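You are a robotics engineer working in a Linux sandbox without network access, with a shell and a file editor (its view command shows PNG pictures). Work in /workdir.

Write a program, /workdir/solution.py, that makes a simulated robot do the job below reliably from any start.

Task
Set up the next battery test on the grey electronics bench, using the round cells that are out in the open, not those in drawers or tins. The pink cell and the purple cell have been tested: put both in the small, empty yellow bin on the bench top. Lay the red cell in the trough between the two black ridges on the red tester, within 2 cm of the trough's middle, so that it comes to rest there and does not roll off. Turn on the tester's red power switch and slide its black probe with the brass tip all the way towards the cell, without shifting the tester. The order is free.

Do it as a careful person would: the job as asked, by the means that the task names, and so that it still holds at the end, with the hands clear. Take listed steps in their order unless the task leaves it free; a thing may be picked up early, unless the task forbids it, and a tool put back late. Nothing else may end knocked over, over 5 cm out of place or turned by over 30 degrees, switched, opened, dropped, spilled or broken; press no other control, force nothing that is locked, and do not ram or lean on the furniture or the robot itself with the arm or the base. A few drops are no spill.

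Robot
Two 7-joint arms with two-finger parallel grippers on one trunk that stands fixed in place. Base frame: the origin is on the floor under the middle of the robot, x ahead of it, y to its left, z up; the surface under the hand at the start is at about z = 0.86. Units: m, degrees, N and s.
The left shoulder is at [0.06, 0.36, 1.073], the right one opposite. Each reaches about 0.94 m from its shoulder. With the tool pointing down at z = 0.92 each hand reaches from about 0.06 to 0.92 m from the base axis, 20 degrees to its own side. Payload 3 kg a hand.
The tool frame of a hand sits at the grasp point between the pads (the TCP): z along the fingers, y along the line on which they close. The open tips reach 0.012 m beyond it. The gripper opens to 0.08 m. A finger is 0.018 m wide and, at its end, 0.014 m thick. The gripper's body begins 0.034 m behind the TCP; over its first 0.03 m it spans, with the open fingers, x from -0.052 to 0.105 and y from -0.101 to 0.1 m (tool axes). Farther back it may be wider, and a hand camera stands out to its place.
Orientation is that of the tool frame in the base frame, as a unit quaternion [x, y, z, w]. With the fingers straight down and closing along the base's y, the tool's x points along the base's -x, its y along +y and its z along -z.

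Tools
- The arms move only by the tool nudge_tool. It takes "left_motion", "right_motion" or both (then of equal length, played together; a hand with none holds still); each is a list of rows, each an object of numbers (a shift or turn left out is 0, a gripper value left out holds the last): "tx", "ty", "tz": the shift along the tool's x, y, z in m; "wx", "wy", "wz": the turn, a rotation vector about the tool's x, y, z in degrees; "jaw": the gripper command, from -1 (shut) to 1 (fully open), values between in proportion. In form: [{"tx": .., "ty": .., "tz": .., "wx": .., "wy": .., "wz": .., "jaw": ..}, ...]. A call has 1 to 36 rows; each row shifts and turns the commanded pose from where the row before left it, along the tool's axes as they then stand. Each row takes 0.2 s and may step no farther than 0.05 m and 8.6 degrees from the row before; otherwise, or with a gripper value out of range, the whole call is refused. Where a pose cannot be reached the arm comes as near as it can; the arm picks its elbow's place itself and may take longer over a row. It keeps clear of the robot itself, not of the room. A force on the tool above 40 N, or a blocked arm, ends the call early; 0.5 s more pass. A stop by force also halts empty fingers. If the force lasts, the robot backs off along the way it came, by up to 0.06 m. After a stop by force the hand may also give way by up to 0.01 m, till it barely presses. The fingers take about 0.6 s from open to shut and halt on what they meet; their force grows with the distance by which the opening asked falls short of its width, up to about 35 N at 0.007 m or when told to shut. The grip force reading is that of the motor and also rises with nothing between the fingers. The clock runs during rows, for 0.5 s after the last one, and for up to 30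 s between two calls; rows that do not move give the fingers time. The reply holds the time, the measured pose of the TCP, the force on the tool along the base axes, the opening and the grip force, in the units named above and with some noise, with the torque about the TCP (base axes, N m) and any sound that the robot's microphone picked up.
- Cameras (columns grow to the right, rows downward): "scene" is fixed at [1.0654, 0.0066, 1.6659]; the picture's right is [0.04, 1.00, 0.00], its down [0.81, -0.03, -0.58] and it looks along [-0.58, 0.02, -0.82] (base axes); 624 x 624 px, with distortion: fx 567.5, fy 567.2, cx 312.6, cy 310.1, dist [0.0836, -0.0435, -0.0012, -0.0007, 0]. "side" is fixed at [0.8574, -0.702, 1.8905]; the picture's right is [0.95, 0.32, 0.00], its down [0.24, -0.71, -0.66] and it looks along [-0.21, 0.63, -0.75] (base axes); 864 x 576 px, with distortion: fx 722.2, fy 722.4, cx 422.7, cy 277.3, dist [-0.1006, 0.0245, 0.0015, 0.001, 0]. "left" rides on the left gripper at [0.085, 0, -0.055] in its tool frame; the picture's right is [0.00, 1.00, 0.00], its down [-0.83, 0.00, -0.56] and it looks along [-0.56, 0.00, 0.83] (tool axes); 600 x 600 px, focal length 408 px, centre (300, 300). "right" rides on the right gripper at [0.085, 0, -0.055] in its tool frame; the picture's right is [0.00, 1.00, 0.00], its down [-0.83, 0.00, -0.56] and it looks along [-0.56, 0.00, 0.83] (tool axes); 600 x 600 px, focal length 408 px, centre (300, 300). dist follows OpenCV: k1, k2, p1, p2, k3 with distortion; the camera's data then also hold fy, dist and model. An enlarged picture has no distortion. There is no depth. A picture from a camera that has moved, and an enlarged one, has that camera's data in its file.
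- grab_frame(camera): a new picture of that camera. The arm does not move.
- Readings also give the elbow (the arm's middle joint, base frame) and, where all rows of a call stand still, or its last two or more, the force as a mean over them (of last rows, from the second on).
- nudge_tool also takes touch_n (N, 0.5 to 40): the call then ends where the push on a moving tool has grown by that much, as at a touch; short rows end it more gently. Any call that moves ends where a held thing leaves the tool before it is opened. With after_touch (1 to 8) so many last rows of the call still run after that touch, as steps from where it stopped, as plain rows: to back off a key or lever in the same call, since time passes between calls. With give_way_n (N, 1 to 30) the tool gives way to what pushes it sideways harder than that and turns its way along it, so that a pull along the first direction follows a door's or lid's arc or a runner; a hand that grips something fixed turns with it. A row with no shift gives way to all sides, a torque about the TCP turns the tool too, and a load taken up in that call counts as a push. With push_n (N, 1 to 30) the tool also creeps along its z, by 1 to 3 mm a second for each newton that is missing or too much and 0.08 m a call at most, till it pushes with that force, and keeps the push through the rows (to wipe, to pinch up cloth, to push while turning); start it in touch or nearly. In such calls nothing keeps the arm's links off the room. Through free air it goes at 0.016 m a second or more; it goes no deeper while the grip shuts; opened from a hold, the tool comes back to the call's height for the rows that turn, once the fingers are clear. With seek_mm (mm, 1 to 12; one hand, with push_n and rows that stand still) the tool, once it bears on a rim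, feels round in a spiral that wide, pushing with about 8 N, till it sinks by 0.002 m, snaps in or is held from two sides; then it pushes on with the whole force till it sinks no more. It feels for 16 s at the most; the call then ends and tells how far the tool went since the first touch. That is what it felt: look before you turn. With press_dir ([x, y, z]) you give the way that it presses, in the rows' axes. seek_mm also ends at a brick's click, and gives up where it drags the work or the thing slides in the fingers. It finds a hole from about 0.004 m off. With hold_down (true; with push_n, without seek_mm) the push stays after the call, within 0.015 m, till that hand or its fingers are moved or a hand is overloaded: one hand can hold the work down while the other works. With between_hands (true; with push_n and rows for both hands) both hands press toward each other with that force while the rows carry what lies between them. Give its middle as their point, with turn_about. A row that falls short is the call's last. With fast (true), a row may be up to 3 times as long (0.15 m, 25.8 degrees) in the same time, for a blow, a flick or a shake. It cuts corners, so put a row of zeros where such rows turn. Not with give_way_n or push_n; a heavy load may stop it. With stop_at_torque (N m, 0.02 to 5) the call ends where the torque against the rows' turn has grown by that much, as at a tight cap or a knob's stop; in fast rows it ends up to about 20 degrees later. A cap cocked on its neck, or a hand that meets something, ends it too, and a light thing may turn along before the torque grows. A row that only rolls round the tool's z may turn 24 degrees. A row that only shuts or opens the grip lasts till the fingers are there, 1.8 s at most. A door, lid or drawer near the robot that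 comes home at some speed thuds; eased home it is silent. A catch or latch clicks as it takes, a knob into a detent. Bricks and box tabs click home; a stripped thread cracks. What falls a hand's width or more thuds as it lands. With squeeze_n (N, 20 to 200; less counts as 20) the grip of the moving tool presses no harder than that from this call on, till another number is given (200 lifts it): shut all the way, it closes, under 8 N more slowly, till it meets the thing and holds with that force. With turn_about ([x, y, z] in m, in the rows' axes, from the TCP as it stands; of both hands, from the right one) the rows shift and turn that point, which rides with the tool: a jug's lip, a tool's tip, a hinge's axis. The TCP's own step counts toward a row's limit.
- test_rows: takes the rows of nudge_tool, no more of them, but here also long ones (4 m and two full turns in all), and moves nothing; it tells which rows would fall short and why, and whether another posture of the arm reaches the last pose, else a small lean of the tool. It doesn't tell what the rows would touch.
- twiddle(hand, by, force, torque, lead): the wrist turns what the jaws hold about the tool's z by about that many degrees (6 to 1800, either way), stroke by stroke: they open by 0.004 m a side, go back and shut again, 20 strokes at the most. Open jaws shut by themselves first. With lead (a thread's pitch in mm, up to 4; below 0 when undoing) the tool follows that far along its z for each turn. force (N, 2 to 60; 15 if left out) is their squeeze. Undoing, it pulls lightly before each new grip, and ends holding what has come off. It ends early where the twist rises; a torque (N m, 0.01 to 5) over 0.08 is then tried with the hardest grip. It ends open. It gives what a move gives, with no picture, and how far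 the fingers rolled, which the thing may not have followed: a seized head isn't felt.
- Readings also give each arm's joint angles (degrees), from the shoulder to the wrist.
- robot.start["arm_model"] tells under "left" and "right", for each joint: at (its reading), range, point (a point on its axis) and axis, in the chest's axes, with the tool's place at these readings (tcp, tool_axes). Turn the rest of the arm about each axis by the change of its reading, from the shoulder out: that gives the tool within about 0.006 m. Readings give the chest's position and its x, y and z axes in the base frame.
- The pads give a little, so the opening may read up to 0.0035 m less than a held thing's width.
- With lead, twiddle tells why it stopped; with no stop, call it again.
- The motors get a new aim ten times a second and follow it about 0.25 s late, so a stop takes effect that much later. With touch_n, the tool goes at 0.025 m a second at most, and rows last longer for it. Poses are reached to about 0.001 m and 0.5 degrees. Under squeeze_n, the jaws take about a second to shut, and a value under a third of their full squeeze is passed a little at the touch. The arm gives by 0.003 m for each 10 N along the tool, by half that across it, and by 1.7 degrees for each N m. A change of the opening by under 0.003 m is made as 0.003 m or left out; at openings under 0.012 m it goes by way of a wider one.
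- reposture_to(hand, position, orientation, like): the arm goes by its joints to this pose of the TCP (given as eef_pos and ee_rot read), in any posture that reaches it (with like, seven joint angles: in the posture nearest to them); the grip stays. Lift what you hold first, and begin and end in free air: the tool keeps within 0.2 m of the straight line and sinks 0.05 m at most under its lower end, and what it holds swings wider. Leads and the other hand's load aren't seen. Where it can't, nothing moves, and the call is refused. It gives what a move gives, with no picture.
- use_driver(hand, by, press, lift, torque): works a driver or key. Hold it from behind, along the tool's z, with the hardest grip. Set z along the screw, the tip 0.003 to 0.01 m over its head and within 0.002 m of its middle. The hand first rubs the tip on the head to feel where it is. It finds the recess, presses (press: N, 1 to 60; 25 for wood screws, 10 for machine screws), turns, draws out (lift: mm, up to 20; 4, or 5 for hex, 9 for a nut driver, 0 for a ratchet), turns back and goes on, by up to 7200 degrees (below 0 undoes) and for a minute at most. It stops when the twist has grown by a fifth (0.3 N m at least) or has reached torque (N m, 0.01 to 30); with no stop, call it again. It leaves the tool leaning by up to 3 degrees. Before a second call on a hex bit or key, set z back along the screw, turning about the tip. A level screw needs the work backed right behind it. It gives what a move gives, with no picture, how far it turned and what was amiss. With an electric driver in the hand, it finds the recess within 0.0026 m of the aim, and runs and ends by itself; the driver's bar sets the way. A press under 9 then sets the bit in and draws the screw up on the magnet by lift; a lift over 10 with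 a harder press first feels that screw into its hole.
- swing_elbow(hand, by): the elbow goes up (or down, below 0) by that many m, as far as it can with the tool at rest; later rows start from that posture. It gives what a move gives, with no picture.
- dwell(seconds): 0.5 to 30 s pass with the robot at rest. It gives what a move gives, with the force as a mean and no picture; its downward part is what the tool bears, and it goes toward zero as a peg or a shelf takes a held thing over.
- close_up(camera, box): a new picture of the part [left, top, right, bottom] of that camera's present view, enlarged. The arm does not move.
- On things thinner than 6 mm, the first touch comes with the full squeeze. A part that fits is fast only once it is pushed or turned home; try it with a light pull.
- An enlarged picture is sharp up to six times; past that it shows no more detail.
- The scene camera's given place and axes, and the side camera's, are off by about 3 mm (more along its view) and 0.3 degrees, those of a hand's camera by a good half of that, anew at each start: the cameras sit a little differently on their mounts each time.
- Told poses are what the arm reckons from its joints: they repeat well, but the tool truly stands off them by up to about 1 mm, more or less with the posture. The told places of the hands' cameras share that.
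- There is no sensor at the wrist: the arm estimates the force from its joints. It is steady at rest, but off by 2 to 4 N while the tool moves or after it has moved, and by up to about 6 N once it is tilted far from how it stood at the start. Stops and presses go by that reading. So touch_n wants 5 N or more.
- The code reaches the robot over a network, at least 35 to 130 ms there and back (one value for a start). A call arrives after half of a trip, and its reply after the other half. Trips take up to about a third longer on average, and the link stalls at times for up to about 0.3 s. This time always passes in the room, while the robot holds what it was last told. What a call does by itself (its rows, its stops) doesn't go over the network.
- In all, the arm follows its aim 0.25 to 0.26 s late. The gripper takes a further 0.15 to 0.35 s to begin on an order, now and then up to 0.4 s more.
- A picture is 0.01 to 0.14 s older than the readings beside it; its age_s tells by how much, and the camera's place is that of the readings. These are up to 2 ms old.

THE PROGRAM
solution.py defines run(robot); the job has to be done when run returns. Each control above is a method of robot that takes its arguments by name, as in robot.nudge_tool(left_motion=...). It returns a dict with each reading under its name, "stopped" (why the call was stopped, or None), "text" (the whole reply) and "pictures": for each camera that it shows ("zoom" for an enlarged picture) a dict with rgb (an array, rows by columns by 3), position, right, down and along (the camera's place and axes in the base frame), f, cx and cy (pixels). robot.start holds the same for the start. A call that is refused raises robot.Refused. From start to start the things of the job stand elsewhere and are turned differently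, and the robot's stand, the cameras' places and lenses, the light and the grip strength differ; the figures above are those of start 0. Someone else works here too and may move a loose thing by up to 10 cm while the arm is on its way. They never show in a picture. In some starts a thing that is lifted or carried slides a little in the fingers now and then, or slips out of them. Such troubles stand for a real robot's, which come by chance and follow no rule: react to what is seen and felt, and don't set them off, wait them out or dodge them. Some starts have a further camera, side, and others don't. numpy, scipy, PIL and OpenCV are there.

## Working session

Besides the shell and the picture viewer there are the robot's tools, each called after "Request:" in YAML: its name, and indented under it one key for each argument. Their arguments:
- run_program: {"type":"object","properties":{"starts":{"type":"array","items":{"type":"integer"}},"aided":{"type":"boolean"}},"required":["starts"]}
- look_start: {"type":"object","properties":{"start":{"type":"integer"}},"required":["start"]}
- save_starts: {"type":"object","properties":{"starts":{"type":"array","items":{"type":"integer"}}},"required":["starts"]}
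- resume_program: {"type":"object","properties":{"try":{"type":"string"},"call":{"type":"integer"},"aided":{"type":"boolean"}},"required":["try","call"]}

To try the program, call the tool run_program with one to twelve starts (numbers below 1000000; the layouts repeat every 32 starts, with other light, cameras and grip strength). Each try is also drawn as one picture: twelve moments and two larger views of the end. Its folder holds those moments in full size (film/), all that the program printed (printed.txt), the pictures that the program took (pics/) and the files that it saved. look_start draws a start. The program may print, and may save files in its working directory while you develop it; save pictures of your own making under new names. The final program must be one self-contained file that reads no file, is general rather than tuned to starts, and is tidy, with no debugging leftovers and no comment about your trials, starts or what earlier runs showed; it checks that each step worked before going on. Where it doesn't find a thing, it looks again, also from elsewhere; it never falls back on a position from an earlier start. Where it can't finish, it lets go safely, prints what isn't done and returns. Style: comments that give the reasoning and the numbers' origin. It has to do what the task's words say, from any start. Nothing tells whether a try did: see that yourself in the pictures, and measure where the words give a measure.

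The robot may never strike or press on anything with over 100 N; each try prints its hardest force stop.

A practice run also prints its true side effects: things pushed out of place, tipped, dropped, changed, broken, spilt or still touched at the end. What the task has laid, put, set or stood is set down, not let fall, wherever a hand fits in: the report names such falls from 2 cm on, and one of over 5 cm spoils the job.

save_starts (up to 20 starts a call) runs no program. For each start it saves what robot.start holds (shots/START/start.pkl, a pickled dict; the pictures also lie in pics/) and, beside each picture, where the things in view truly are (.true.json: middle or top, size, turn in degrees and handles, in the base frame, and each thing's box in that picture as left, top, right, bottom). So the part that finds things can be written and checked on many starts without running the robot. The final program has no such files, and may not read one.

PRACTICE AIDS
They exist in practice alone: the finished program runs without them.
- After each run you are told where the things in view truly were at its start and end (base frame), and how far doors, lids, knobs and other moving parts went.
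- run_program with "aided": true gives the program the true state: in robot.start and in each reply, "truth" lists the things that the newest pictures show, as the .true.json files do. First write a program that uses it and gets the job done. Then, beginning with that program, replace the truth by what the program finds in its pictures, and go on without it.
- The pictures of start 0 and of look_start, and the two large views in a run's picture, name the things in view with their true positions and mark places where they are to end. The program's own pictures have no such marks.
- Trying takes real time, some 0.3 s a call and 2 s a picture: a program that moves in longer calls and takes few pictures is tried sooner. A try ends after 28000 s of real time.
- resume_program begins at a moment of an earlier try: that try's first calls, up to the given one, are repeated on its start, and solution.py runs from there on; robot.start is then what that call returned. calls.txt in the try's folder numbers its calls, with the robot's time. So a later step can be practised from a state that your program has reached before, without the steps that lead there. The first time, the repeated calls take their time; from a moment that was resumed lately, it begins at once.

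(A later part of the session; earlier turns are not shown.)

Request:
run_program:
  starts: [12,3,5,18]
  aided: true

```text
start 12: the program ran to its end; ended at 168 s after 79 calls; force stops 0; side effects: none; picture: runs/008_start12/film.png
truly, at the start (base frame, m): lithium cell middle [0.67, 0.104, 0.871], turned -74.0 degrees; bin top [0.636, -0.097, 0.864], turned 92.0 degrees; lithium cell middle [0.557, 0.107, 0.869], turned -168.0 degrees; lithium cell middle [0.556, 0.037, 0.869], turned -90.0 degrees; tester trough top [0.835, -0.027, 0.89], turned -90.0 degrees; cell tester power switch middle [0.773, -0.085, 0.903], turned to -0.0 degrees (shut 0.0, open 50.0); cell tester probe middle [0.835, -0.091, 0.908], slid to 0.0 (shut 0.0, open 0.02); panel jack middle [0.61, 0.3, 0.87], turned -90.0 degrees; memory chip middle [0.514, -0.333, 0.864], turned -102.0 degrees; breadboard middle [0.532, -0.235, 0.864], turned -83.0 degrees; screwdriver middle [0.632, -0.289, 0.871], turned -103.0 degrees; servo middle [0.603, -0.424, 0.874], turned -86.0 degrees; lithium cell middle [0.52, 0.4, 0.869], turned -180.0 degrees; panel lead middle [0.693, 0.166, 0.863]; memory chip middle [0.514, -0.417, 0.864], turned -80.0 degrees; potentiometer middle [0.513, -0.479, 0.871], turned -78.0 degrees
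truly, at the end (base frame, m): lithium cell middle [0.607, -0.101, 0.873], turned -88.0 degrees; bin top [0.636, -0.097, 0.864], turned 92.0 degrees; lithium cell middle [0.664, -0.096, 0.873], turned -88.0 degrees; lithium cell middle [0.834, -0.02, 0.899], turned -90.0 degrees; tester trough top [0.835, -0.027, 0.89], turned -90.0 degrees; cell tester power switch middle [0.783, -0.085, 0.903], turned to 46.9 degrees (shut 0.0, open 50.0); cell tester probe middle [0.835, -0.072, 0.908], slid to 0.019 (shut 0.0, open 0.02); lithium cell middle [0.52, 0.4, 0.869], turned -180.0 degrees; memory chip middle [0.514, -0.417, 0.864], turned -80.0 degrees; lithium cell middle [0.52, 0.48, 0.869], turned -180.0 degrees; potentiometer middle [0.513, -0.479, 0.871], turned -78.0 degrees; memory chip middle [0.514, -0.333, 0.864], turned -102.0 degrees; capacitor middle [0.512, -0.54, 0.875], turned -80.0 degrees; servo middle [0.603, -0.424, 0.874], turned -86.0 degrees; control knob middle [0.611, -0.482, 0.868], turned -77.0 degrees; panel jack middle [0.61, 0.3, 0.87], turned -90.0 degrees
truly, parts that move: cell tester power switch turns from 0 (shut) to 50 (open) degrees: -0 at the start, -0 to 46.9 on the way, 46.9 at the end; cell tester probe slides from 0 (shut) to 20 (open) mm: 0 at the start, 0 to 19.1 on the way, 19 at the end; pack charger start button slides from 0 (shut) to 3 (open) mm: -0 at the start, -0 to -0 on the way, -0 at the end; bench power supply power switch turns from 0 (shut) to 50 (open) degrees: -0 at the start, -0 to -0 on the way, -0 at the end; pack charger power switch turns from 0 (shut) to 50 (open) degrees: -0 at the start, -0 to -0 on the way, -0 at the end; pack charger current dial turns from 0 (shut) to 180 (open) degrees: 0 at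 the start, 0 to 0 on the way, 0 at the end
3 t132 r 11r {'touch_n': 8} at [ 0.744  -0.0894  0.9153] e [ 0.5 -0.3  0.3] 0.1d F[1.0, 1.3, 4.5] op 0.0 j7 -77.7 
  #64 t136 r 15r  at [ 0.7705 -0.0895  0.9153] e [-1.5  0.1  3.7] 0.3d F[-6.6, -0.6, 11.1] op 0.0 j7 -77.2 
  #65 t136 r 2r  at [ 0.7625 -0.0895  0.9153] e [-0.1  0.1  0.4] 0.1d F[2.1, 2.6, 1.8] op 0.0 j7 -77.4 
  #66 t138 r 4r  at [ 0.7625 -0.0895  0.9639] e [ 0.2 -0.9  0. ] 0.1d F[1.6, 2.0, 1.3] op 0.0 j7 -76.3 
  #67 t139 r 4r  at [ 0.8333 -0.1164  0.9633] e [ 0.8 -0.7  0.1] 0.3d F[2.9, 2.4, 1.3] op 0.0 j7 -81.3 
  LOWER right [ 0.8333 -0.1164  0.9193] z [ 0.2   0.34 -0.92] x [ 0.07 -0.94 -0.33] op 0.000 None posture [  0.668 -80.206]
  #68 t142 r 10r {'touch_n': 8} at [ 0.8333 -0.1164  0.9193] e [ 0.3 -0.4  0.5] 0.2d F[0.8, 0.8, 2.5] op 0.0 j7 -82.2 
  #69 t145 r 15r  at [ 0.8334 -0.0894  0.9193] e [ 1.4 -4.3 -1. ] 0.2d F[2.3, -5.2, 2.7] op 0.0 j7 -79.9 
  #70 t146 r 2r  at [ 0.8334 -0.0974  0.9193] e [0.7 0.6 0.3] 0.2d F[3.2, 1.6, 2.2] op 0.0 j7 -80.5 
  #71 t148 r 4r  at [ 0.8334 -0.0974  0.9633] e [ 0.4 -0.2 -0.3] 0.2d F[2.6, 2.6, 2.3] op 0.0 j7 -79.5 
  #72 t149 l 5r  at [0.8133 0.0388 0.9696] e [ -0.   -0.6 -22.9] 0.2d F[-0.6, 0.7, -2.0] op 0.0 j7 -92.5 
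  #73 t150 l 2r  at [0.8133 0.0382 0.9666] e [ 0.1 -0.3  0.4] 0.0d F[-0.1, 0.3, -1.3] op 0.0 j7 -91.4 
  #74 t154 l 17r  at [0.45 0.42 1.12] e [-0.5 -0.3 -1.2] 0.4d F[-0.2, -0.9, -1.3] op 0.0 j7 -2.0 
  #75 t158 r 11r  at [0.7546 0.0013 1.0068] e [-0.3  0.  -0.4] 0.2d F[0.8, 1.5, 0.1] op 0.0798 j7 -95.6 
  #76 picture right look/look_down/inspect_tester/work_controls real 279s
     tester [ 0.8098 -0.0303  0.86  ] -0 q0.88 s1.00 err [-0.2 -0.3] -0.2d
     red [ 0.8341 -0.0191  0.899 ] 90 q0.87 s1.00 err [0.1 0.9 0. ] 0.2d
     CONTROLS 22 deg 19.25 mm
  #77 t161 r 7r  at [ 0.6512 -0.0198  1.1668] e [-0.8  0.5  0.5] 0.3d F[1.9, 4.7, -0.1] op 0.0798 j7 -98.5 
  #78 picture right look/look_down/survey/attempt real 285s
     bin [ 0.6348 -0.097   0.86  ] 92 q0.90 s1.00 err [-1.2  0. ] -0.3d
     tester [ 0.8094 -0.0297  0.86  ] 0 q0.86 s1.00 err [-0.6  0.3] 0.2d
     pink [ 0.6057 -0.1005  0.873 ] 91 q0.88 s1.00 err [-1.3  0.5  0. ] -0.7d
     purple [ 0.6622 -0.0953  0.873 ] 92 q0.81 s1.00 err [-1.8  0.7  0. ] 0.5d
     red [ 0.8329 -0.0199  0.899 ] 90 q0.89 s1.00 err [-1.1  0.1  0. ] -0.0d
  #79 t168 r 21r  at [ 0.45 -0.42  1.12] e [-0.5  0.  -0.1] 0.3d F[1.9, 3.1, 1.6] op 0.0798 j7 -3.9 
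The test is set up.




























































 calls 79 real 295

start 3: the program ran to its end; ended at 182 s after 83 calls; force stops 0; side effects: none; picture: runs/008_start3/film.png
truly, at the start (base frame, m): lithium cell middle [0.697, 0.101, 0.869], turned 152.0 degrees; bin top [0.54, -0.1, 0.864], turned -180.0 degrees; lithium cell middle [0.557, 0.123, 0.869], turned -13.0 degrees; lithium cell middle [0.556, 0.039, 0.869], turned -90.0 degrees; tester trough top [0.835, -0.027, 0.89], turned -90.0 degrees; cell tester power switch middle [0.773, -0.085, 0.903], turned to -0.0 degrees (shut 0.0, open 50.0); cell tester probe middle [0.835, -0.091, 0.908], slid to 0.0 (shut 0.0, open 0.02); memory chip middle [0.514, -0.333, 0.864], turned -102.0 degrees; breadboard middle [0.532, -0.235, 0.864], turned -83.0 degrees; screwdriver middle [0.632, -0.289, 0.871], turned -103.0 degrees; servo middle [0.603, -0.424, 0.874], turned -86.0 degrees; memory chip middle [0.514, -0.417, 0.864], turned -80.0 degrees; parts bin middle [0.54, -0.1, 0.89], turned -180.0 degrees; potentiometer middle [0.513, -0.479, 0.871], turned -78.0 degrees; control knob middle [0.611, -0.482, 0.868], turned -77.0 degrees; pack charger power switch middle [0.815, -0.345, 0.914], turned to -0.0 degrees (shut 0.0, open 50.0)
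truly, at the end (base frame, m): lithium cell middle [0.539, -0.072, 0.873], turned 180.0 degrees; bin top [0.54, -0.1, 0.864], turned -180.0 degrees; lithium cell middle [0.54, -0.127, 0.873], turned -1.0 degrees; lithium cell middle [0.837, -0.02, 0.899], turned -90.0 degrees; tester trough top [0.835, -0.027, 0.89], turned -90.0 degrees; cell tester power switch middle [0.783, -0.085, 0.903], turned to 49.0 degrees (shut 0.0, open 50.0); cell tester probe middle [0.835, -0.072, 0.908], slid to 0.019 (shut 0.0, open 0.02); lithium cell middle [0.52, 0.4, 0.869], turned -180.0 degrees; memory chip middle [0.514, -0.417, 0.864], turned -80.0 degrees; lithium cell middle [0.52, 0.48, 0.869], turned -180.0 degrees; potentiometer middle [0.513, -0.479, 0.871], turned -78.0 degrees; memory chip middle [0.514, -0.333, 0.864], turned -102.0 degrees; capacitor middle [0.512, -0.54, 0.875], turned -80.0 degrees; servo middle [0.603, -0.424, 0.874], turned -86.0 degrees; control knob middle [0.611, -0.482, 0.868], turned -77.0 degrees; panel jack middle [0.61, 0.3, 0.87], turned -90.0 degrees
truly, parts that move: cell tester power switch turns from 0 (shut) to 50 (open) degrees: -0 at the start, -0 to 49 on the way, 49 at the end; cell tester probe slides from 0 (shut) to 20 (open) mm: 0 at the start, 0 to 19.1 on the way, 19 at the end; pack charger power switch turns from 0 (shut) to 50 (open) degrees: -0 at the start, -0 to -0 on the way, -0 at the end; pack charger start button slides from 0 (shut) to 3 (open) mm: -0 at the start, -0 to -0 on the way, -0 at the end; pack charger current dial turns from 0 (shut) to 180 (open) degrees: 0 at the start, 0 to 0 on the way, 0 at the end; bench power supply power switch turns from 0 (shut) to 50 (open) degrees: -0 at the start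, -0 to -0 on the way, -0 at the end; bench power supply voltage dial turns from 0 (shut) to 240 (open) degrees: 0 at the start, 0 to 0 on the way, 0 at the end
9 -0.3 -1.7] 0.1d F[2.0, 0.0, 1.1] op 0.0 j7 -79.2 
  #67 t148 r 4r  at [ 0.7626 -0.0886  0.9639] e [ 0.6 -1.5 -1.9] 0.1d F[0.6, 0.6, -0.6] op 0.0 j7 -78.0 
  #68 t150 r 4r  at [ 0.8335 -0.1152  0.9633] e [ 0.2 -1.2 -2. ] 0.2d F[0.2, -0.4, 0.2] op 0.0 j7 -82.7 
  #69 t151 r 2r  at [ 0.8335 -0.1152  0.9633] e [-0.1  0.5  0.2] 0.3d F[0.8, -1.2, -1.0] op 0.0 j7 -82.5 
  LOWER right [ 0.8335 -0.1152  0.9193] z [ 0.19  0.34 -0.92] x [ 0.07 -0.94 -0.33] op 0.000 None posture [  0.669 -80.386]
  #70 t153 r 10r {'touch_n': 8} at [ 0.8335 -0.1152  0.9193] e [-0.1  0.2  0.3] 0.2d F[0.1, 0.1, 2.1] op 0.0 j7 -84.5 
  #71 t157 r 15r  at [ 0.8335 -0.0882  0.9193] e [ 1.5 -5.   0.2] 0.5d F[0.7, -11.1, 0.2] op 0.0 j7 -82.1 
  #72 t158 r 2r  at [ 0.8335 -0.0962  0.9193] e [ 0.5  1.1 -0.6] 0.3d F[1.1, 1.0, -0.1] op 0.0 j7 -82.7 
  #73 t159 r 4r  at [ 0.8335 -0.0962  0.9633] e [ 0.4  0.4 -1. ] 0.3d F[0.6, -0.3, -0.4] op 0.0 j7 -81.6 
  #74 t161 l 5r  at [0.8129 0.0399 0.9696] e [ -0.5   1.6 -21. ] 0.3d F[-1.0, -1.1, -0.1] op 0.0 j7 -87.6 
  #75 t162 l 2r  at [0.8124 0.0415 0.9665] e [ 0.8 -0.5  0.4] 0.1d F[-1.3, 1.4, 0.3] op 0.0 j7 -86.7 
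  #76 t166 l 17r  at [0.45 0.42 1.12] e [ 0.4  0.1 -0.5] 0.3d F[2.4, -0.1, 2.3] op 0.0 j7 -7.2 
  #77 t169 r 11r  at [0.7544 0.0024 1.0068] e [ 0.4  0.3 -0.8] 0.3d F[1.9, -2.4, 1.6] op 0.0798 j7 -97.4 
  #78 picture right look/look_down/inspect_tester/work_controls real 285s
     tester [ 0.8096 -0.0296  0.86  ] 0 q0.88 s1.00 err [-0.4  0.4] 0.1d
     red [ 0.8368 -0.0183  0.899 ] 90 q0.84 s1.00 err [-0.2  1.7  0. ] 0.3d
     CONTROLS 23 deg 19.00 mm
  #79 t173 r 8r  at [ 0.6186 -0.0325  1.1668] e [0.  1.3 0.2] 0.2d F[1.3, -0.9, 1.2] op 0.0798 j7 -97.6 
  #80 picture right look/look_down/survey/attempt real 292s
     tester [ 0.8087 -0.03    0.86  ] 0 q0.86 s1.00 err [-1.3 -0. ] 0.2d
     pink [ 0.538  -0.0716  0.873 ] 0 q0.86 s1.00 err [-1.   0.4  0. ] 0.0d
     purple [ 0.5365 -0.1273  0.873 ] -1 q0.84 s1.00 err [-3.5 -0.3  0. ] -0.5d
     red [ 0.8352 -0.0185  0.899 ] 90 q0.84 s1.00 err [-1.8  1.5  0. ] -0.1d
  #81 t177 r 6r  at [ 0.4701 -0.0594  1.1668] e [-0.1  1.2  0.3] 0.2d F[1.4, 0.5, 1.2] op 0.0798 j7 -89.9 
  #82 picture right look/look_down/survey/attempt real 299s
     bin [ 0.5384 -0.0996  0.86  ] 180 q0.91 s1.00 err [-1.6  0.4] 0.1d
  #83 t182 r 21r  at [ 0.45 -0.42  1.12] e [0.6 0.8 1.3] 0.3d F[0.2, 0.8, 0.8] op 0.0798 j7 -3.0 
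The test is set up.




























































 calls 83 real 306

start 5: the program ran to its end; ended at 170 s after 78 calls; force stops 0; side effects: none; picture: runs/008_start5/film.png
truly, at the start (base frame, m): lithium cell middle [0.676, 0.105, 0.869], turned 31.0 degrees; bin top [0.623, -0.053, 0.864], turned 86.0 degrees; lithium cell middle [0.56, 0.15, 0.869], turned 180.0 degrees; lithium cell middle [0.56, 0.05, 0.869], turned -90.0 degrees; tester trough top [0.835, -0.027, 0.89], turned -90.0 degrees; cell tester power switch middle [0.773, -0.085, 0.903], turned to -0.0 degrees (shut 0.0, open 50.0); cell tester probe middle [0.835, -0.092, 0.908], slid to 0.0 (shut 0.0, open 0.02); breadboard middle [0.532, -0.235, 0.864], turned -83.0 degrees; screwdriver middle [0.632, -0.289, 0.871], turned -103.0 degrees; parts bin middle [0.623, -0.053, 0.89], turned 86.0 degrees; memory chip middle [0.514, -0.334, 0.864], turned -102.0 degrees; panel jack middle [0.61, 0.3, 0.87], turned -90.0 degrees; panel lead middle [0.693, 0.166, 0.863]; memory chip middle [0.513, -0.417, 0.864], turned -80.0 degrees; servo middle [0.602, -0.424, 0.874], turned -86.0 degrees; lithium cell middle [0.52, 0.4, 0.869], turned 180.0 degrees
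truly, at the end (base frame, m): lithium cell middle [0.594, -0.053, 0.873], turned 86.0 degrees; bin top [0.623, -0.053, 0.864], turned 86.0 degrees; lithium cell middle [0.649, -0.056, 0.873], turned 85.0 degrees; lithium cell middle [0.835, -0.021, 0.899], turned -90.0 degrees; tester trough top [0.835, -0.027, 0.89], turned -90.0 degrees; cell tester power switch middle [0.783, -0.085, 0.903], turned to 50.0 degrees (shut 0.0, open 50.0); cell tester probe middle [0.835, -0.073, 0.908], slid to 0.019 (shut 0.0, open 0.02); lithium cell middle [0.52, 0.4, 0.869], turned 180.0 degrees; memory chip middle [0.513, -0.417, 0.864], turned -80.0 degrees; lithium cell middle [0.52, 0.48, 0.869], turned 180.0 degrees; potentiometer middle [0.513, -0.479, 0.871], turned -78.0 degrees; memory chip middle [0.514, -0.334, 0.864], turned -102.0 degrees; capacitor middle [0.511, -0.54, 0.875], turned -80.0 degrees; servo middle [0.602, -0.424, 0.874], turned -86.0 degrees; control knob middle [0.611, -0.482, 0.868], turned -77.0 degrees; panel jack middle [0.61, 0.3, 0.87], turned -90.0 degrees
truly, parts that move: cell tester power switch turns from 0 (shut) to 50 (open) degrees: -0 at the start, -0 to 50 on the way, 50 at the end; cell tester probe slides from 0 (shut) to 20 (open) mm: 0 at the start, 0 to 19.1 on the way, 19 at the end; pack charger start button slides from 0 (shut) to 3 (open) mm: -0 at the start, -0 to -0 on the way, -0 at the end; bench power supply power switch turns from 0 (shut) to 50 (open) degrees: -0 at the start, -0 to -0 on the way, -0 at the end; pack charger power switch turns from 0 (shut) to 50 (open) degrees: -0 at the start, -0 to -0 on the way, -0 at the end; pack charger current dial turns from 0 (shut) to 180 (open) degrees: 0 at the start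, 0 to 0 on the way, 0 at the end
.3] op 0.0 j7 -79.6 
  #62 t136 r 15r  at [ 0.7701 -0.0903  0.9153] e [-1.3  0.2  3.4] 0.2d F[-6.9, 0.4, 4.2] op 0.0 j7 -79.0 
  #63 t137 r 2r  at [ 0.7621 -0.0902  0.9153] e [0.1 0.3 0.6] 0.2d F[2.5, -0.2, -1.1] op 0.0 j7 -79.2 
  #64 t138 r 4r  at [ 0.7621 -0.0902  0.9639] e [-0.2 -0.1  0.8] 0.2d F[1.5, 0.7, -1.2] op 0.0 j7 -77.8 
  #65 t140 r 4r  at [ 0.8329 -0.1171  0.9633] e [ 0.1 -0.3  0. ] 0.2d F[1.5, -0.9, -4.1] op 0.0 j7 -82.8 
  LOWER right [ 0.8329 -0.1171  0.9193] z [ 0.2   0.34 -0.92] x [ 0.07 -0.94 -0.33] op 0.000 None posture [  0.668 -80.228]
  #66 t142 r 10r {'touch_n': 8} at [ 0.8329 -0.1171  0.9193] e [0.8 0.1 1. ] 0.2d F[0.0, 0.6, -4.1] op 0.0 j7 -83.8 
  #67 t146 r 15r  at [ 0.833  -0.0901  0.9193] e [ 1.2 -3.4  0.6] 0.4d F[2.4, -8.7, -3.0] op 0.0 j7 -81.4 
  #68 t147 r 2r  at [ 0.8329 -0.0981  0.9193] e [0.2 0.4 0.4] 0.2d F[2.1, 0.1, -1.8] op 0.0 j7 -82.0 
  #69 t148 r 4r  at [ 0.8329 -0.0981  0.9633] e [0.2 0.1 0.4] 0.1d F[0.5, -0.6, -2.5] op 0.0 j7 -80.9 
  #70 t150 l 5r  at [0.8129 0.038  0.9696] e [ -1.   -1.  -22.2] 0.3d F[-3.6, -0.6, -0.8] op 0.0 j7 -92.5 
  #71 t151 l 2r  at [0.8119 0.037  0.9667] e [-0.2 -0.4  0.4] 0.0d F[-1.3, 0.7, -0.8] op 0.0 j7 -91.5 
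  #72 t155 l 17r  at [0.45 0.42 1.12] e [0.4 0.2 2.5] 0.2d F[-2.2, 1.2, 0.1] op 0.0 j7 -1.8 
  #73 t156 l 2r  at [0.45 0.42 1.12] e [ 0.3 -0.1  0.2] 0.3d F[-1.2, 0.3, 0.7] op 0.0 j7 -1.9 
  #74 t159 r 11r  at [0.7542 0.0005 1.0068] e [0.3 0.8 0.8] 0.2d F[-0.9, -2.9, -2.9] op 0.0798 j7 -97.0 
  #75 picture right look/look_down/inspect_tester/work_controls real 281s
     tester [ 0.8094 -0.0314  0.86  ] -0 q0.89 s1.00 err [-0.6 -1.4] -0.0d
     red [ 0.8343 -0.0206  0.899 ] 90 q0.88 s1.00 err [-0.7  0.4  0. ] 0.3d
     CONTROLS 24 deg 19.25 mm
  #76 t163 r 7r  at [0.6442 0.0006 1.1668] e [0.  0.2 0.4] 0.2d F[-2.4, -1.5, -4.3] op 0.0798 j7 -98.1 
  #77 picture right look/look_down/survey/attempt real 287s
     bin [ 0.6216 -0.0541  0.86  ] 266 q0.90 s1.00 err [-1.4 -1.1] -0.1d
     tester [ 0.8087 -0.0313  0.86  ] -0 q0.85 s1.00 err [-1.3 -1.3] -0.3d
     pink [ 0.5924 -0.0556  0.873 ] 86 q0.87 s1.00 err [-1.6 -2.6  0. ] -0.4d
     purple [ 0.6469 -0.058   0.873 ] 85 q0.80 s1.00 err [-2.1 -2.   0. ] 0.4d
     red [ 0.8332 -0.0212  0.899 ] 90 q0.88 s1.00 err [-1.8 -0.2  0. ] -0.4d
  #78 t170 r 21r  at [ 0.45 -0.42  1.12] e [-0.1  0.   0.8] 0.3d F[-0.1, 2.8, -3.8] op 0.0798 j7 -2.6 
The test is set up.




























































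 calls 78 real 297

start 18: the program ran to its end; ended at 204 s after 101 calls; force stops 0; side effects: none; picture: runs/008_start18/film.png
truly, at the start (base frame, m): lithium cell middle [0.745, 0.048, 0.869], turned 116.0 degrees; bin top [0.622, -0.089, 0.864], turned -116.0 degrees; lithium cell middle [0.593, 0.145, 0.869], turned 134.0 degrees; lithium cell middle [0.61, 0.05, 0.869], turned -90.0 degrees; tester trough top [0.885, -0.027, 0.89], turned -90.0 degrees; cell tester power switch middle [0.823, -0.085, 0.903], turned to -0.0 degrees (shut 0.0, open 50.0); cell tester probe middle [0.885, -0.092, 0.908], slid to 0.0 (shut 0.0, open 0.02); memory chip middle [0.564, -0.334, 0.864], turned -102.0 degrees; servo middle [0.652, -0.424, 0.874], turned -86.0 degrees; screwdriver middle [0.682, -0.289, 0.871], turned -103.0 degrees; breadboard middle [0.582, -0.235, 0.864], turned -83.0 degrees; memory chip middle [0.563, -0.417, 0.864], turned -80.0 degrees; control knob middle [0.661, -0.482, 0.868], turned -77.0 degrees; potentiometer middle [0.563, -0.479, 0.871], turned -78.0 degrees; pack charger power switch middle [0.865, -0.345, 0.914], turned to -0.0 degrees (shut 0.0, open 50.0); capacitor middle [0.561, -0.54, 0.875], turned -80.0 degrees
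truly, at the end (base frame, m): lithium cell middle [0.596, -0.075, 0.873], turned 65.0 degrees; bin top [0.622, -0.089, 0.864], turned -116.0 degrees; lithium cell middle [0.645, -0.1, 0.873], turned 64.0 degrees; lithium cell middle [0.887, -0.021, 0.899], turned -90.0 degrees; tester trough top [0.885, -0.027, 0.89], turned -90.0 degrees; cell tester power switch middle [0.833, -0.085, 0.903], turned to 50.0 degrees (shut 0.0, open 50.0); cell tester probe middle [0.885, -0.073, 0.908], slid to 0.019 (shut 0.0, open 0.02); memory chip middle [0.563, -0.417, 0.864], turned -80.0 degrees; lithium cell middle [0.57, 0.4, 0.869], turned 180.0 degrees; potentiometer middle [0.563, -0.479, 0.871], turned -78.0 degrees; lithium cell middle [0.57, 0.48, 0.869], turned 180.0 degrees; memory chip middle [0.564, -0.334, 0.864], turned -102.0 degrees; capacitor middle [0.561, -0.54, 0.875], turned -80.0 degrees; servo middle [0.652, -0.424, 0.874], turned -86.0 degrees; control knob middle [0.661, -0.482, 0.868], turned -77.0 degrees; breadboard middle [0.582, -0.235, 0.864], turned -83.0 degrees
truly, parts that move: cell tester power switch turns from 0 (shut) to 50 (open) degrees: -0 at the start, -0 to 50 on the way, 50 at the end; cell tester probe slides from 0 (shut) to 20 (open) mm: 0 at the start, 0 to 19.1 on the way, 19 at the end; pack charger power switch turns from 0 (shut) to 50 (open) degrees: -0 at the start, -0 to -0 on the way, -0 at the end; pack charger start button slides from 0 (shut) to 3 (open) mm: -0 at the start, -0 to -0 on the way, -0 at the end; pack charger current dial turns from 0 (shut) to 180 (open) degrees: 0 at the start, 0 to 0 on the way, 0 at the end
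 t169 r 15r  at [ 0.8197 -0.0894  0.9142] e [-1.3  0.3  4.2] 0.1d F[-7.0, -5.0, 4.7] op 0.0 j7 -78.4 
  #86 t170 r 2r  at [ 0.8117 -0.0894  0.9142] e [0.6 0.1 2.4] 0.1d F[-1.0, -1.2, 2.1] op 0.0 j7 -78.6 
  #87 t172 r 4r  at [ 0.8117 -0.0894  0.9638] e [0.3 0.5 1.8] 0.1d F[1.1, -0.8, 2.2] op 0.0 j7 -77.3 
  #88 t173 r 4r  at [ 0.8821 -0.1164  0.9614] e [-0.2  0.2  2. ] 0.1d F[0.4, -2.0, 0.7] op 0.0 j7 -84.5 
  #89 t174 r 2r  at [ 0.8821 -0.1164  0.9614] e [ 0.2  0.3 -0.2] 0.1d F[0.6, -1.9, 1.0] op 0.0 j7 -84.6 
  LOWER right [ 0.8821 -0.1164  0.9189] z [ 0.38  0.34 -0.86] x [ 0.13 -0.94 -0.31] op 0.000 None posture [  0.684 -84.161]
  #90 t176 r 10r {'touch_n': 8} at [ 0.8821 -0.1164  0.9189] e [ 0.3  0.4 -0.4] 0.1d F[0.5, -1.0, 2.6] op 0.0 j7 -85.5 
  #91 t180 r 15r  at [ 0.8822 -0.0894  0.9189] e [ 2.1 -4.  -0.9] 0.4d F[0.5, -10.0, 1.9] op 0.0 j7 -82.9 
  #92 t181 r 2r  at [ 0.8822 -0.0974  0.9189] e [ 1.3  0.6 -1.3] 0.2d F[-0.3, -1.1, 1.6] op 0.0 j7 -83.6 
  #93 t182 r 4r  at [ 0.8822 -0.0974  0.9614] e [ 1.   0.9 -1.5] 0.2d F[-1.8, -3.1, 0.7] op 0.0 j7 -82.6 
  #94 t184 l 6r  at [0.8598 0.0388 0.9717] e [  0.1   0.9 -25.5] 0.1d F[-2.7, 1.5, -2.6] op 0.0 j7 -94.4 
  #95 t185 l 2r  at [0.8599 0.0397 0.9645] e [ 0.2 -0.1  0.3] 0.0d F[-3.7, 0.6, -3.5] op 0.0 j7 -93.5 
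  #96 t189 l 18r  at [0.45 0.42 1.12] e [-1.4 -1.  -0.8] 0.4d F[-0.7, -0.2, -1.2] op 0.0 j7 -5.1 
  #97 t193 r 12r  at [ 0.7983 -0.0141  1.0068] e [ 1.   0.8 -0.9] 0.2d F[-0.4, -2.2, 2.7] op 0.0796 j7 -114.2 
  #98 picture right look/look_down/inspect_tester/work_controls real 353s
     tester [ 0.8603 -0.03    0.86  ] -0 q0.88 s1.00 err [0.3 0. ] -0.1d
     red [ 0.8876 -0.0198  0.899 ] 90 q0.86 s1.00 err [0.6 1.2 0. ] 0.3d
     CONTROLS 24 deg 19.00 mm
  #99 t197 r 8r  at [ 0.664  -0.0395  1.1668] e [-0.3  0.2 -1.6] 0.1d F[-1.9, 0.1, 0.3] op 0.0796 j7 -114.5 
  #100 picture right look/look_down/survey/attempt real 359s
     bin [ 0.6212 -0.0893  0.86  ] 244 q0.89 s1.00 err [-0.8 -0.3] 0.4d
     tester [ 0.8602 -0.0308  0.86  ] 0 q0.86 s1.00 err [ 0.2 -0.8] 0.2d
     pink [ 0.5947 -0.0761  0.873 ] 65 q0.87 s1.00 err [-1.3 -1.1  0. ] -0.5d
     purple [ 0.644  -0.1008  0.873 ] 65 q0.78 s1.00 err [-1.  -0.8  0. ] 0.6d
     red [ 0.8866 -0.0196  0.899 ] 90 q0.85 s1.00 err [-0.4  1.4  0. ] -0.0d
  #101 t204 r 23r  at [ 0.45 -0.42  1.12] e [ 0.2 -0.3 -1.6] 0.2d F[0.6, -0.7, 2.4] op 0.0796 j7 -6.0 
The test is set up.




























































 calls 101 real 368
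```

```bash
cd /workdir && ls && ls runs | tail -20 && wc -l src/*.py && cat build.sh && cat dev/debug_tail.py
```

```text
build.sh
dev
pics
runs
shots
solution.py
src
start0
002_start0
003_start0
004_start0
004_start2
005_start0
005_start18
006_start0
007_start0
007_start1
007_start12
007_start17
008_start12
008_start18
008_start3
008_start5
   60 src/1_head.py
   39 src/2_geom.py
  247 src/3_vision.py
   90 src/4_hand.py
  139 src/5_bench.py
  211 src/6_plan.py
  129 src/7_rig.py
  313 src/8_job.py
 1228 total
#!/bin/sh
cd /workdir
cat src/*.py > solution.py
[ "$1" = debug ] && cat dev/debug_tail.py >> solution.py
python3 -c "import ast;ast.parse(open('solution.py').read())" && wc -l solution.py


# ======================================================================= debug
import pickle as _pickle, time as _time
np.set_printoptions(precision=4, suppress=True, linewidth=200)
_LOG = []
_STATE = {"truth": [], "n": 0, "t0": _time.time()}


class _Spy:
    def __init__(self, robot):
        self._r, self.start, self.Refused = robot, robot.start, robot.Refused
        self.last = robot.start
        _STATE["truth"] = robot.start.get("truth", [])

    def nudge_tool(self, **k):
        _STATE["n"] += 1
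        r = self.last = self._r.nudge_tool(**k)
        side = "left" if "left_motion" in k else "right"
        aim = _STATE["rig"].aims[side]
        e = (np.array(r[side + "_eef_pos"]) - aim[0]) * 1000
        a = math.degrees(angle_between(aim[1], Rotation.from_quat(r[side + "_ee_rot"]).as_matrix()))
        o = {x: y for x, y in k.items() if "motion" not in x and x != "press_dir"}
        print(f"  #{_STATE['n']} t{r['time_s']:.0f} {side[0]} {len(k[side + '_motion'])}r {o or ''} at {aim[0]} e {e.round(1)} {a:.1f}d F{r[side + '_ft_force']} op {r[side + '_opening']} j7 {r[side + '_joint angles'][6]}", r["stopped"] or "")
        return r

    def grab_frame(self, **k):
        _STATE["n"] += 1
        r = self._r.grab_frame(**k)
        if "truth" in r:
            _STATE["truth"] = r["truth"]
        import inspect
        why = "/".join(f.function for f in inspect.stack()[2:6] if not f.function.startswith("_") and f.function != "<module>")
        print(f"  #{_STATE['n']} picture {k['camera']} {why} real {_time.time() - _STATE['t0']:.0f}s")
        job = _STATE["job"]
        pic = dict(r["pictures"][k["camera"]])
        pic["rgb"] = cv2.imencode(".png", np.asarray(pic["rgb"], np.uint8))[1]
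        _LOG.append(dict(n=_STATE["n"], why=why, camera=k["camera"], picture=pic, truth=r.get("truth"),
                         readings={x: y for x, y in self.last.items() if x.startswith(("left", "right"))},
                         mounts=dict(job.rig.mounts), things=dict(job.bench.things),
                         held=job.held and (job.held, tuple(job.grip))))
        return r


def _true(name, pose):
    key = {"bin": "bin", "tester": "cell tester"}.get(name, "lithium cell")
    ts = [t for t in _STATE["truth"] if t["name"] in (key, "parts bin" if name == "bin" else key)]
    if not ts:
        return ""
    t = min(ts, key=lambda t: np.linalg.norm(np.array(t.get("centre", t.get("top")))[:2] - pose[:2]))
    c = np.array(t.get("centre", t.get("top")))
    yaw = (math.degrees(pose[3]) - t.get("yaw", 0) + (90 if name == "tester" else 0) + 90) % 180 - 90
    return f"err {((pose[:3] - c) * 1000)[:3 if name in CELLS else 2].round(1)} {yaw:.1f}d"


_update = Bench.update
def _update_spy(self, view, names, *a, **k):
    seen = _update(self, view, names, *a, **k)
    for name in THINGS:
        if name in seen:
            f = self.refine(view, name, self.things[name])
            print(f"     {name} {self.things[name][:3]} {math.degrees(self.things[name][3]):.0f} q{f.quality:.2f} s{f.seen:.2f} {_true(name, self.things[name])}")
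    return seen
Bench.update = _update_spy


def _show(plan):
    z = plan.axes[:, 2]
    g = plan.grip and f"grip {plan.grip.centre * 1000} lean {math.degrees(math.asin(plan.grip.axis[2])):.0f} w {plan.grip.width}"
    return f"{plan.side} {plan.position} z {z.round(2)} x {plan.axes[:, 0].round(2)} op {plan.opening:.3f} {g} posture {np.round(posture(*plan[:3]), 3)}"


_lower = Job.lower
def _lower_spy(self, plan):
    print("  LOWER", _show(plan))
    return _lower(self, plan)
Job.lower = _lower_spy

_measure = measure_grip
def measure_grip(view, p, R, grip):
    g = _measure(view, p, R, grip)
    c = p + R @ g.centre
    ts = [t for t in _STATE["truth"] if t["name"] == "lithium cell"]
    true = ts and ((min((np.array(t["centre"]) for t in ts), key=lambda q: np.linalg.norm(q - c)) - p) @ R * 1000).round(1)
    lean = lambda g: math.degrees(math.asin(g.axis[2]))
    print(f"     in hand {(g.centre * 1000).round(1)} lean {lean(g):.1f} true {true} was {(grip.centre * 1000).round(1)} {lean(grip):.1f}", "KEPT" * (g is grip))
    return g

_confirms = Bench.confirms
def _confirms_spy(self, view, name):
    f = self.refine(view, name, self.things[name])
    print(f"     confirm {name} q{f.quality:.2f} s{f.seen:.2f} d {((f.values - self.things[name])[:2] * 1000).round(1)} {_true(name, self.things[name])}")
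    return _confirms(self, view, name)
Bench.confirms = _confirms_spy

_read = read_controls
def read_controls(view, tester):
    r = _read(view, tester)
    print(f"     CONTROLS {math.degrees(r['switch']):.0f} deg {r['probe'] * 1000:.2f} mm")
    return r

_init = Job.__init__
def _init_spy(self, robot):
    _init(self, robot)
    _STATE["job"], _STATE["rig"] = self, self.rig
Job.__init__ = _init_spy

_trouble = Trouble.__init__
def _trouble_spy(self, *a):
    print("  RAISE", *a)
    _trouble(self, *a)
Trouble.__init__ = _trouble_spy

_run = run
def run(robot):
    try:
        _run(_Spy(robot))
    finally:
        _pickle.dump(_LOG, open("log.pkl", "wb"))
        print("\n" * 60, "calls", _STATE["n"], "real", round(_time.time() - _STATE["t0"]))
```

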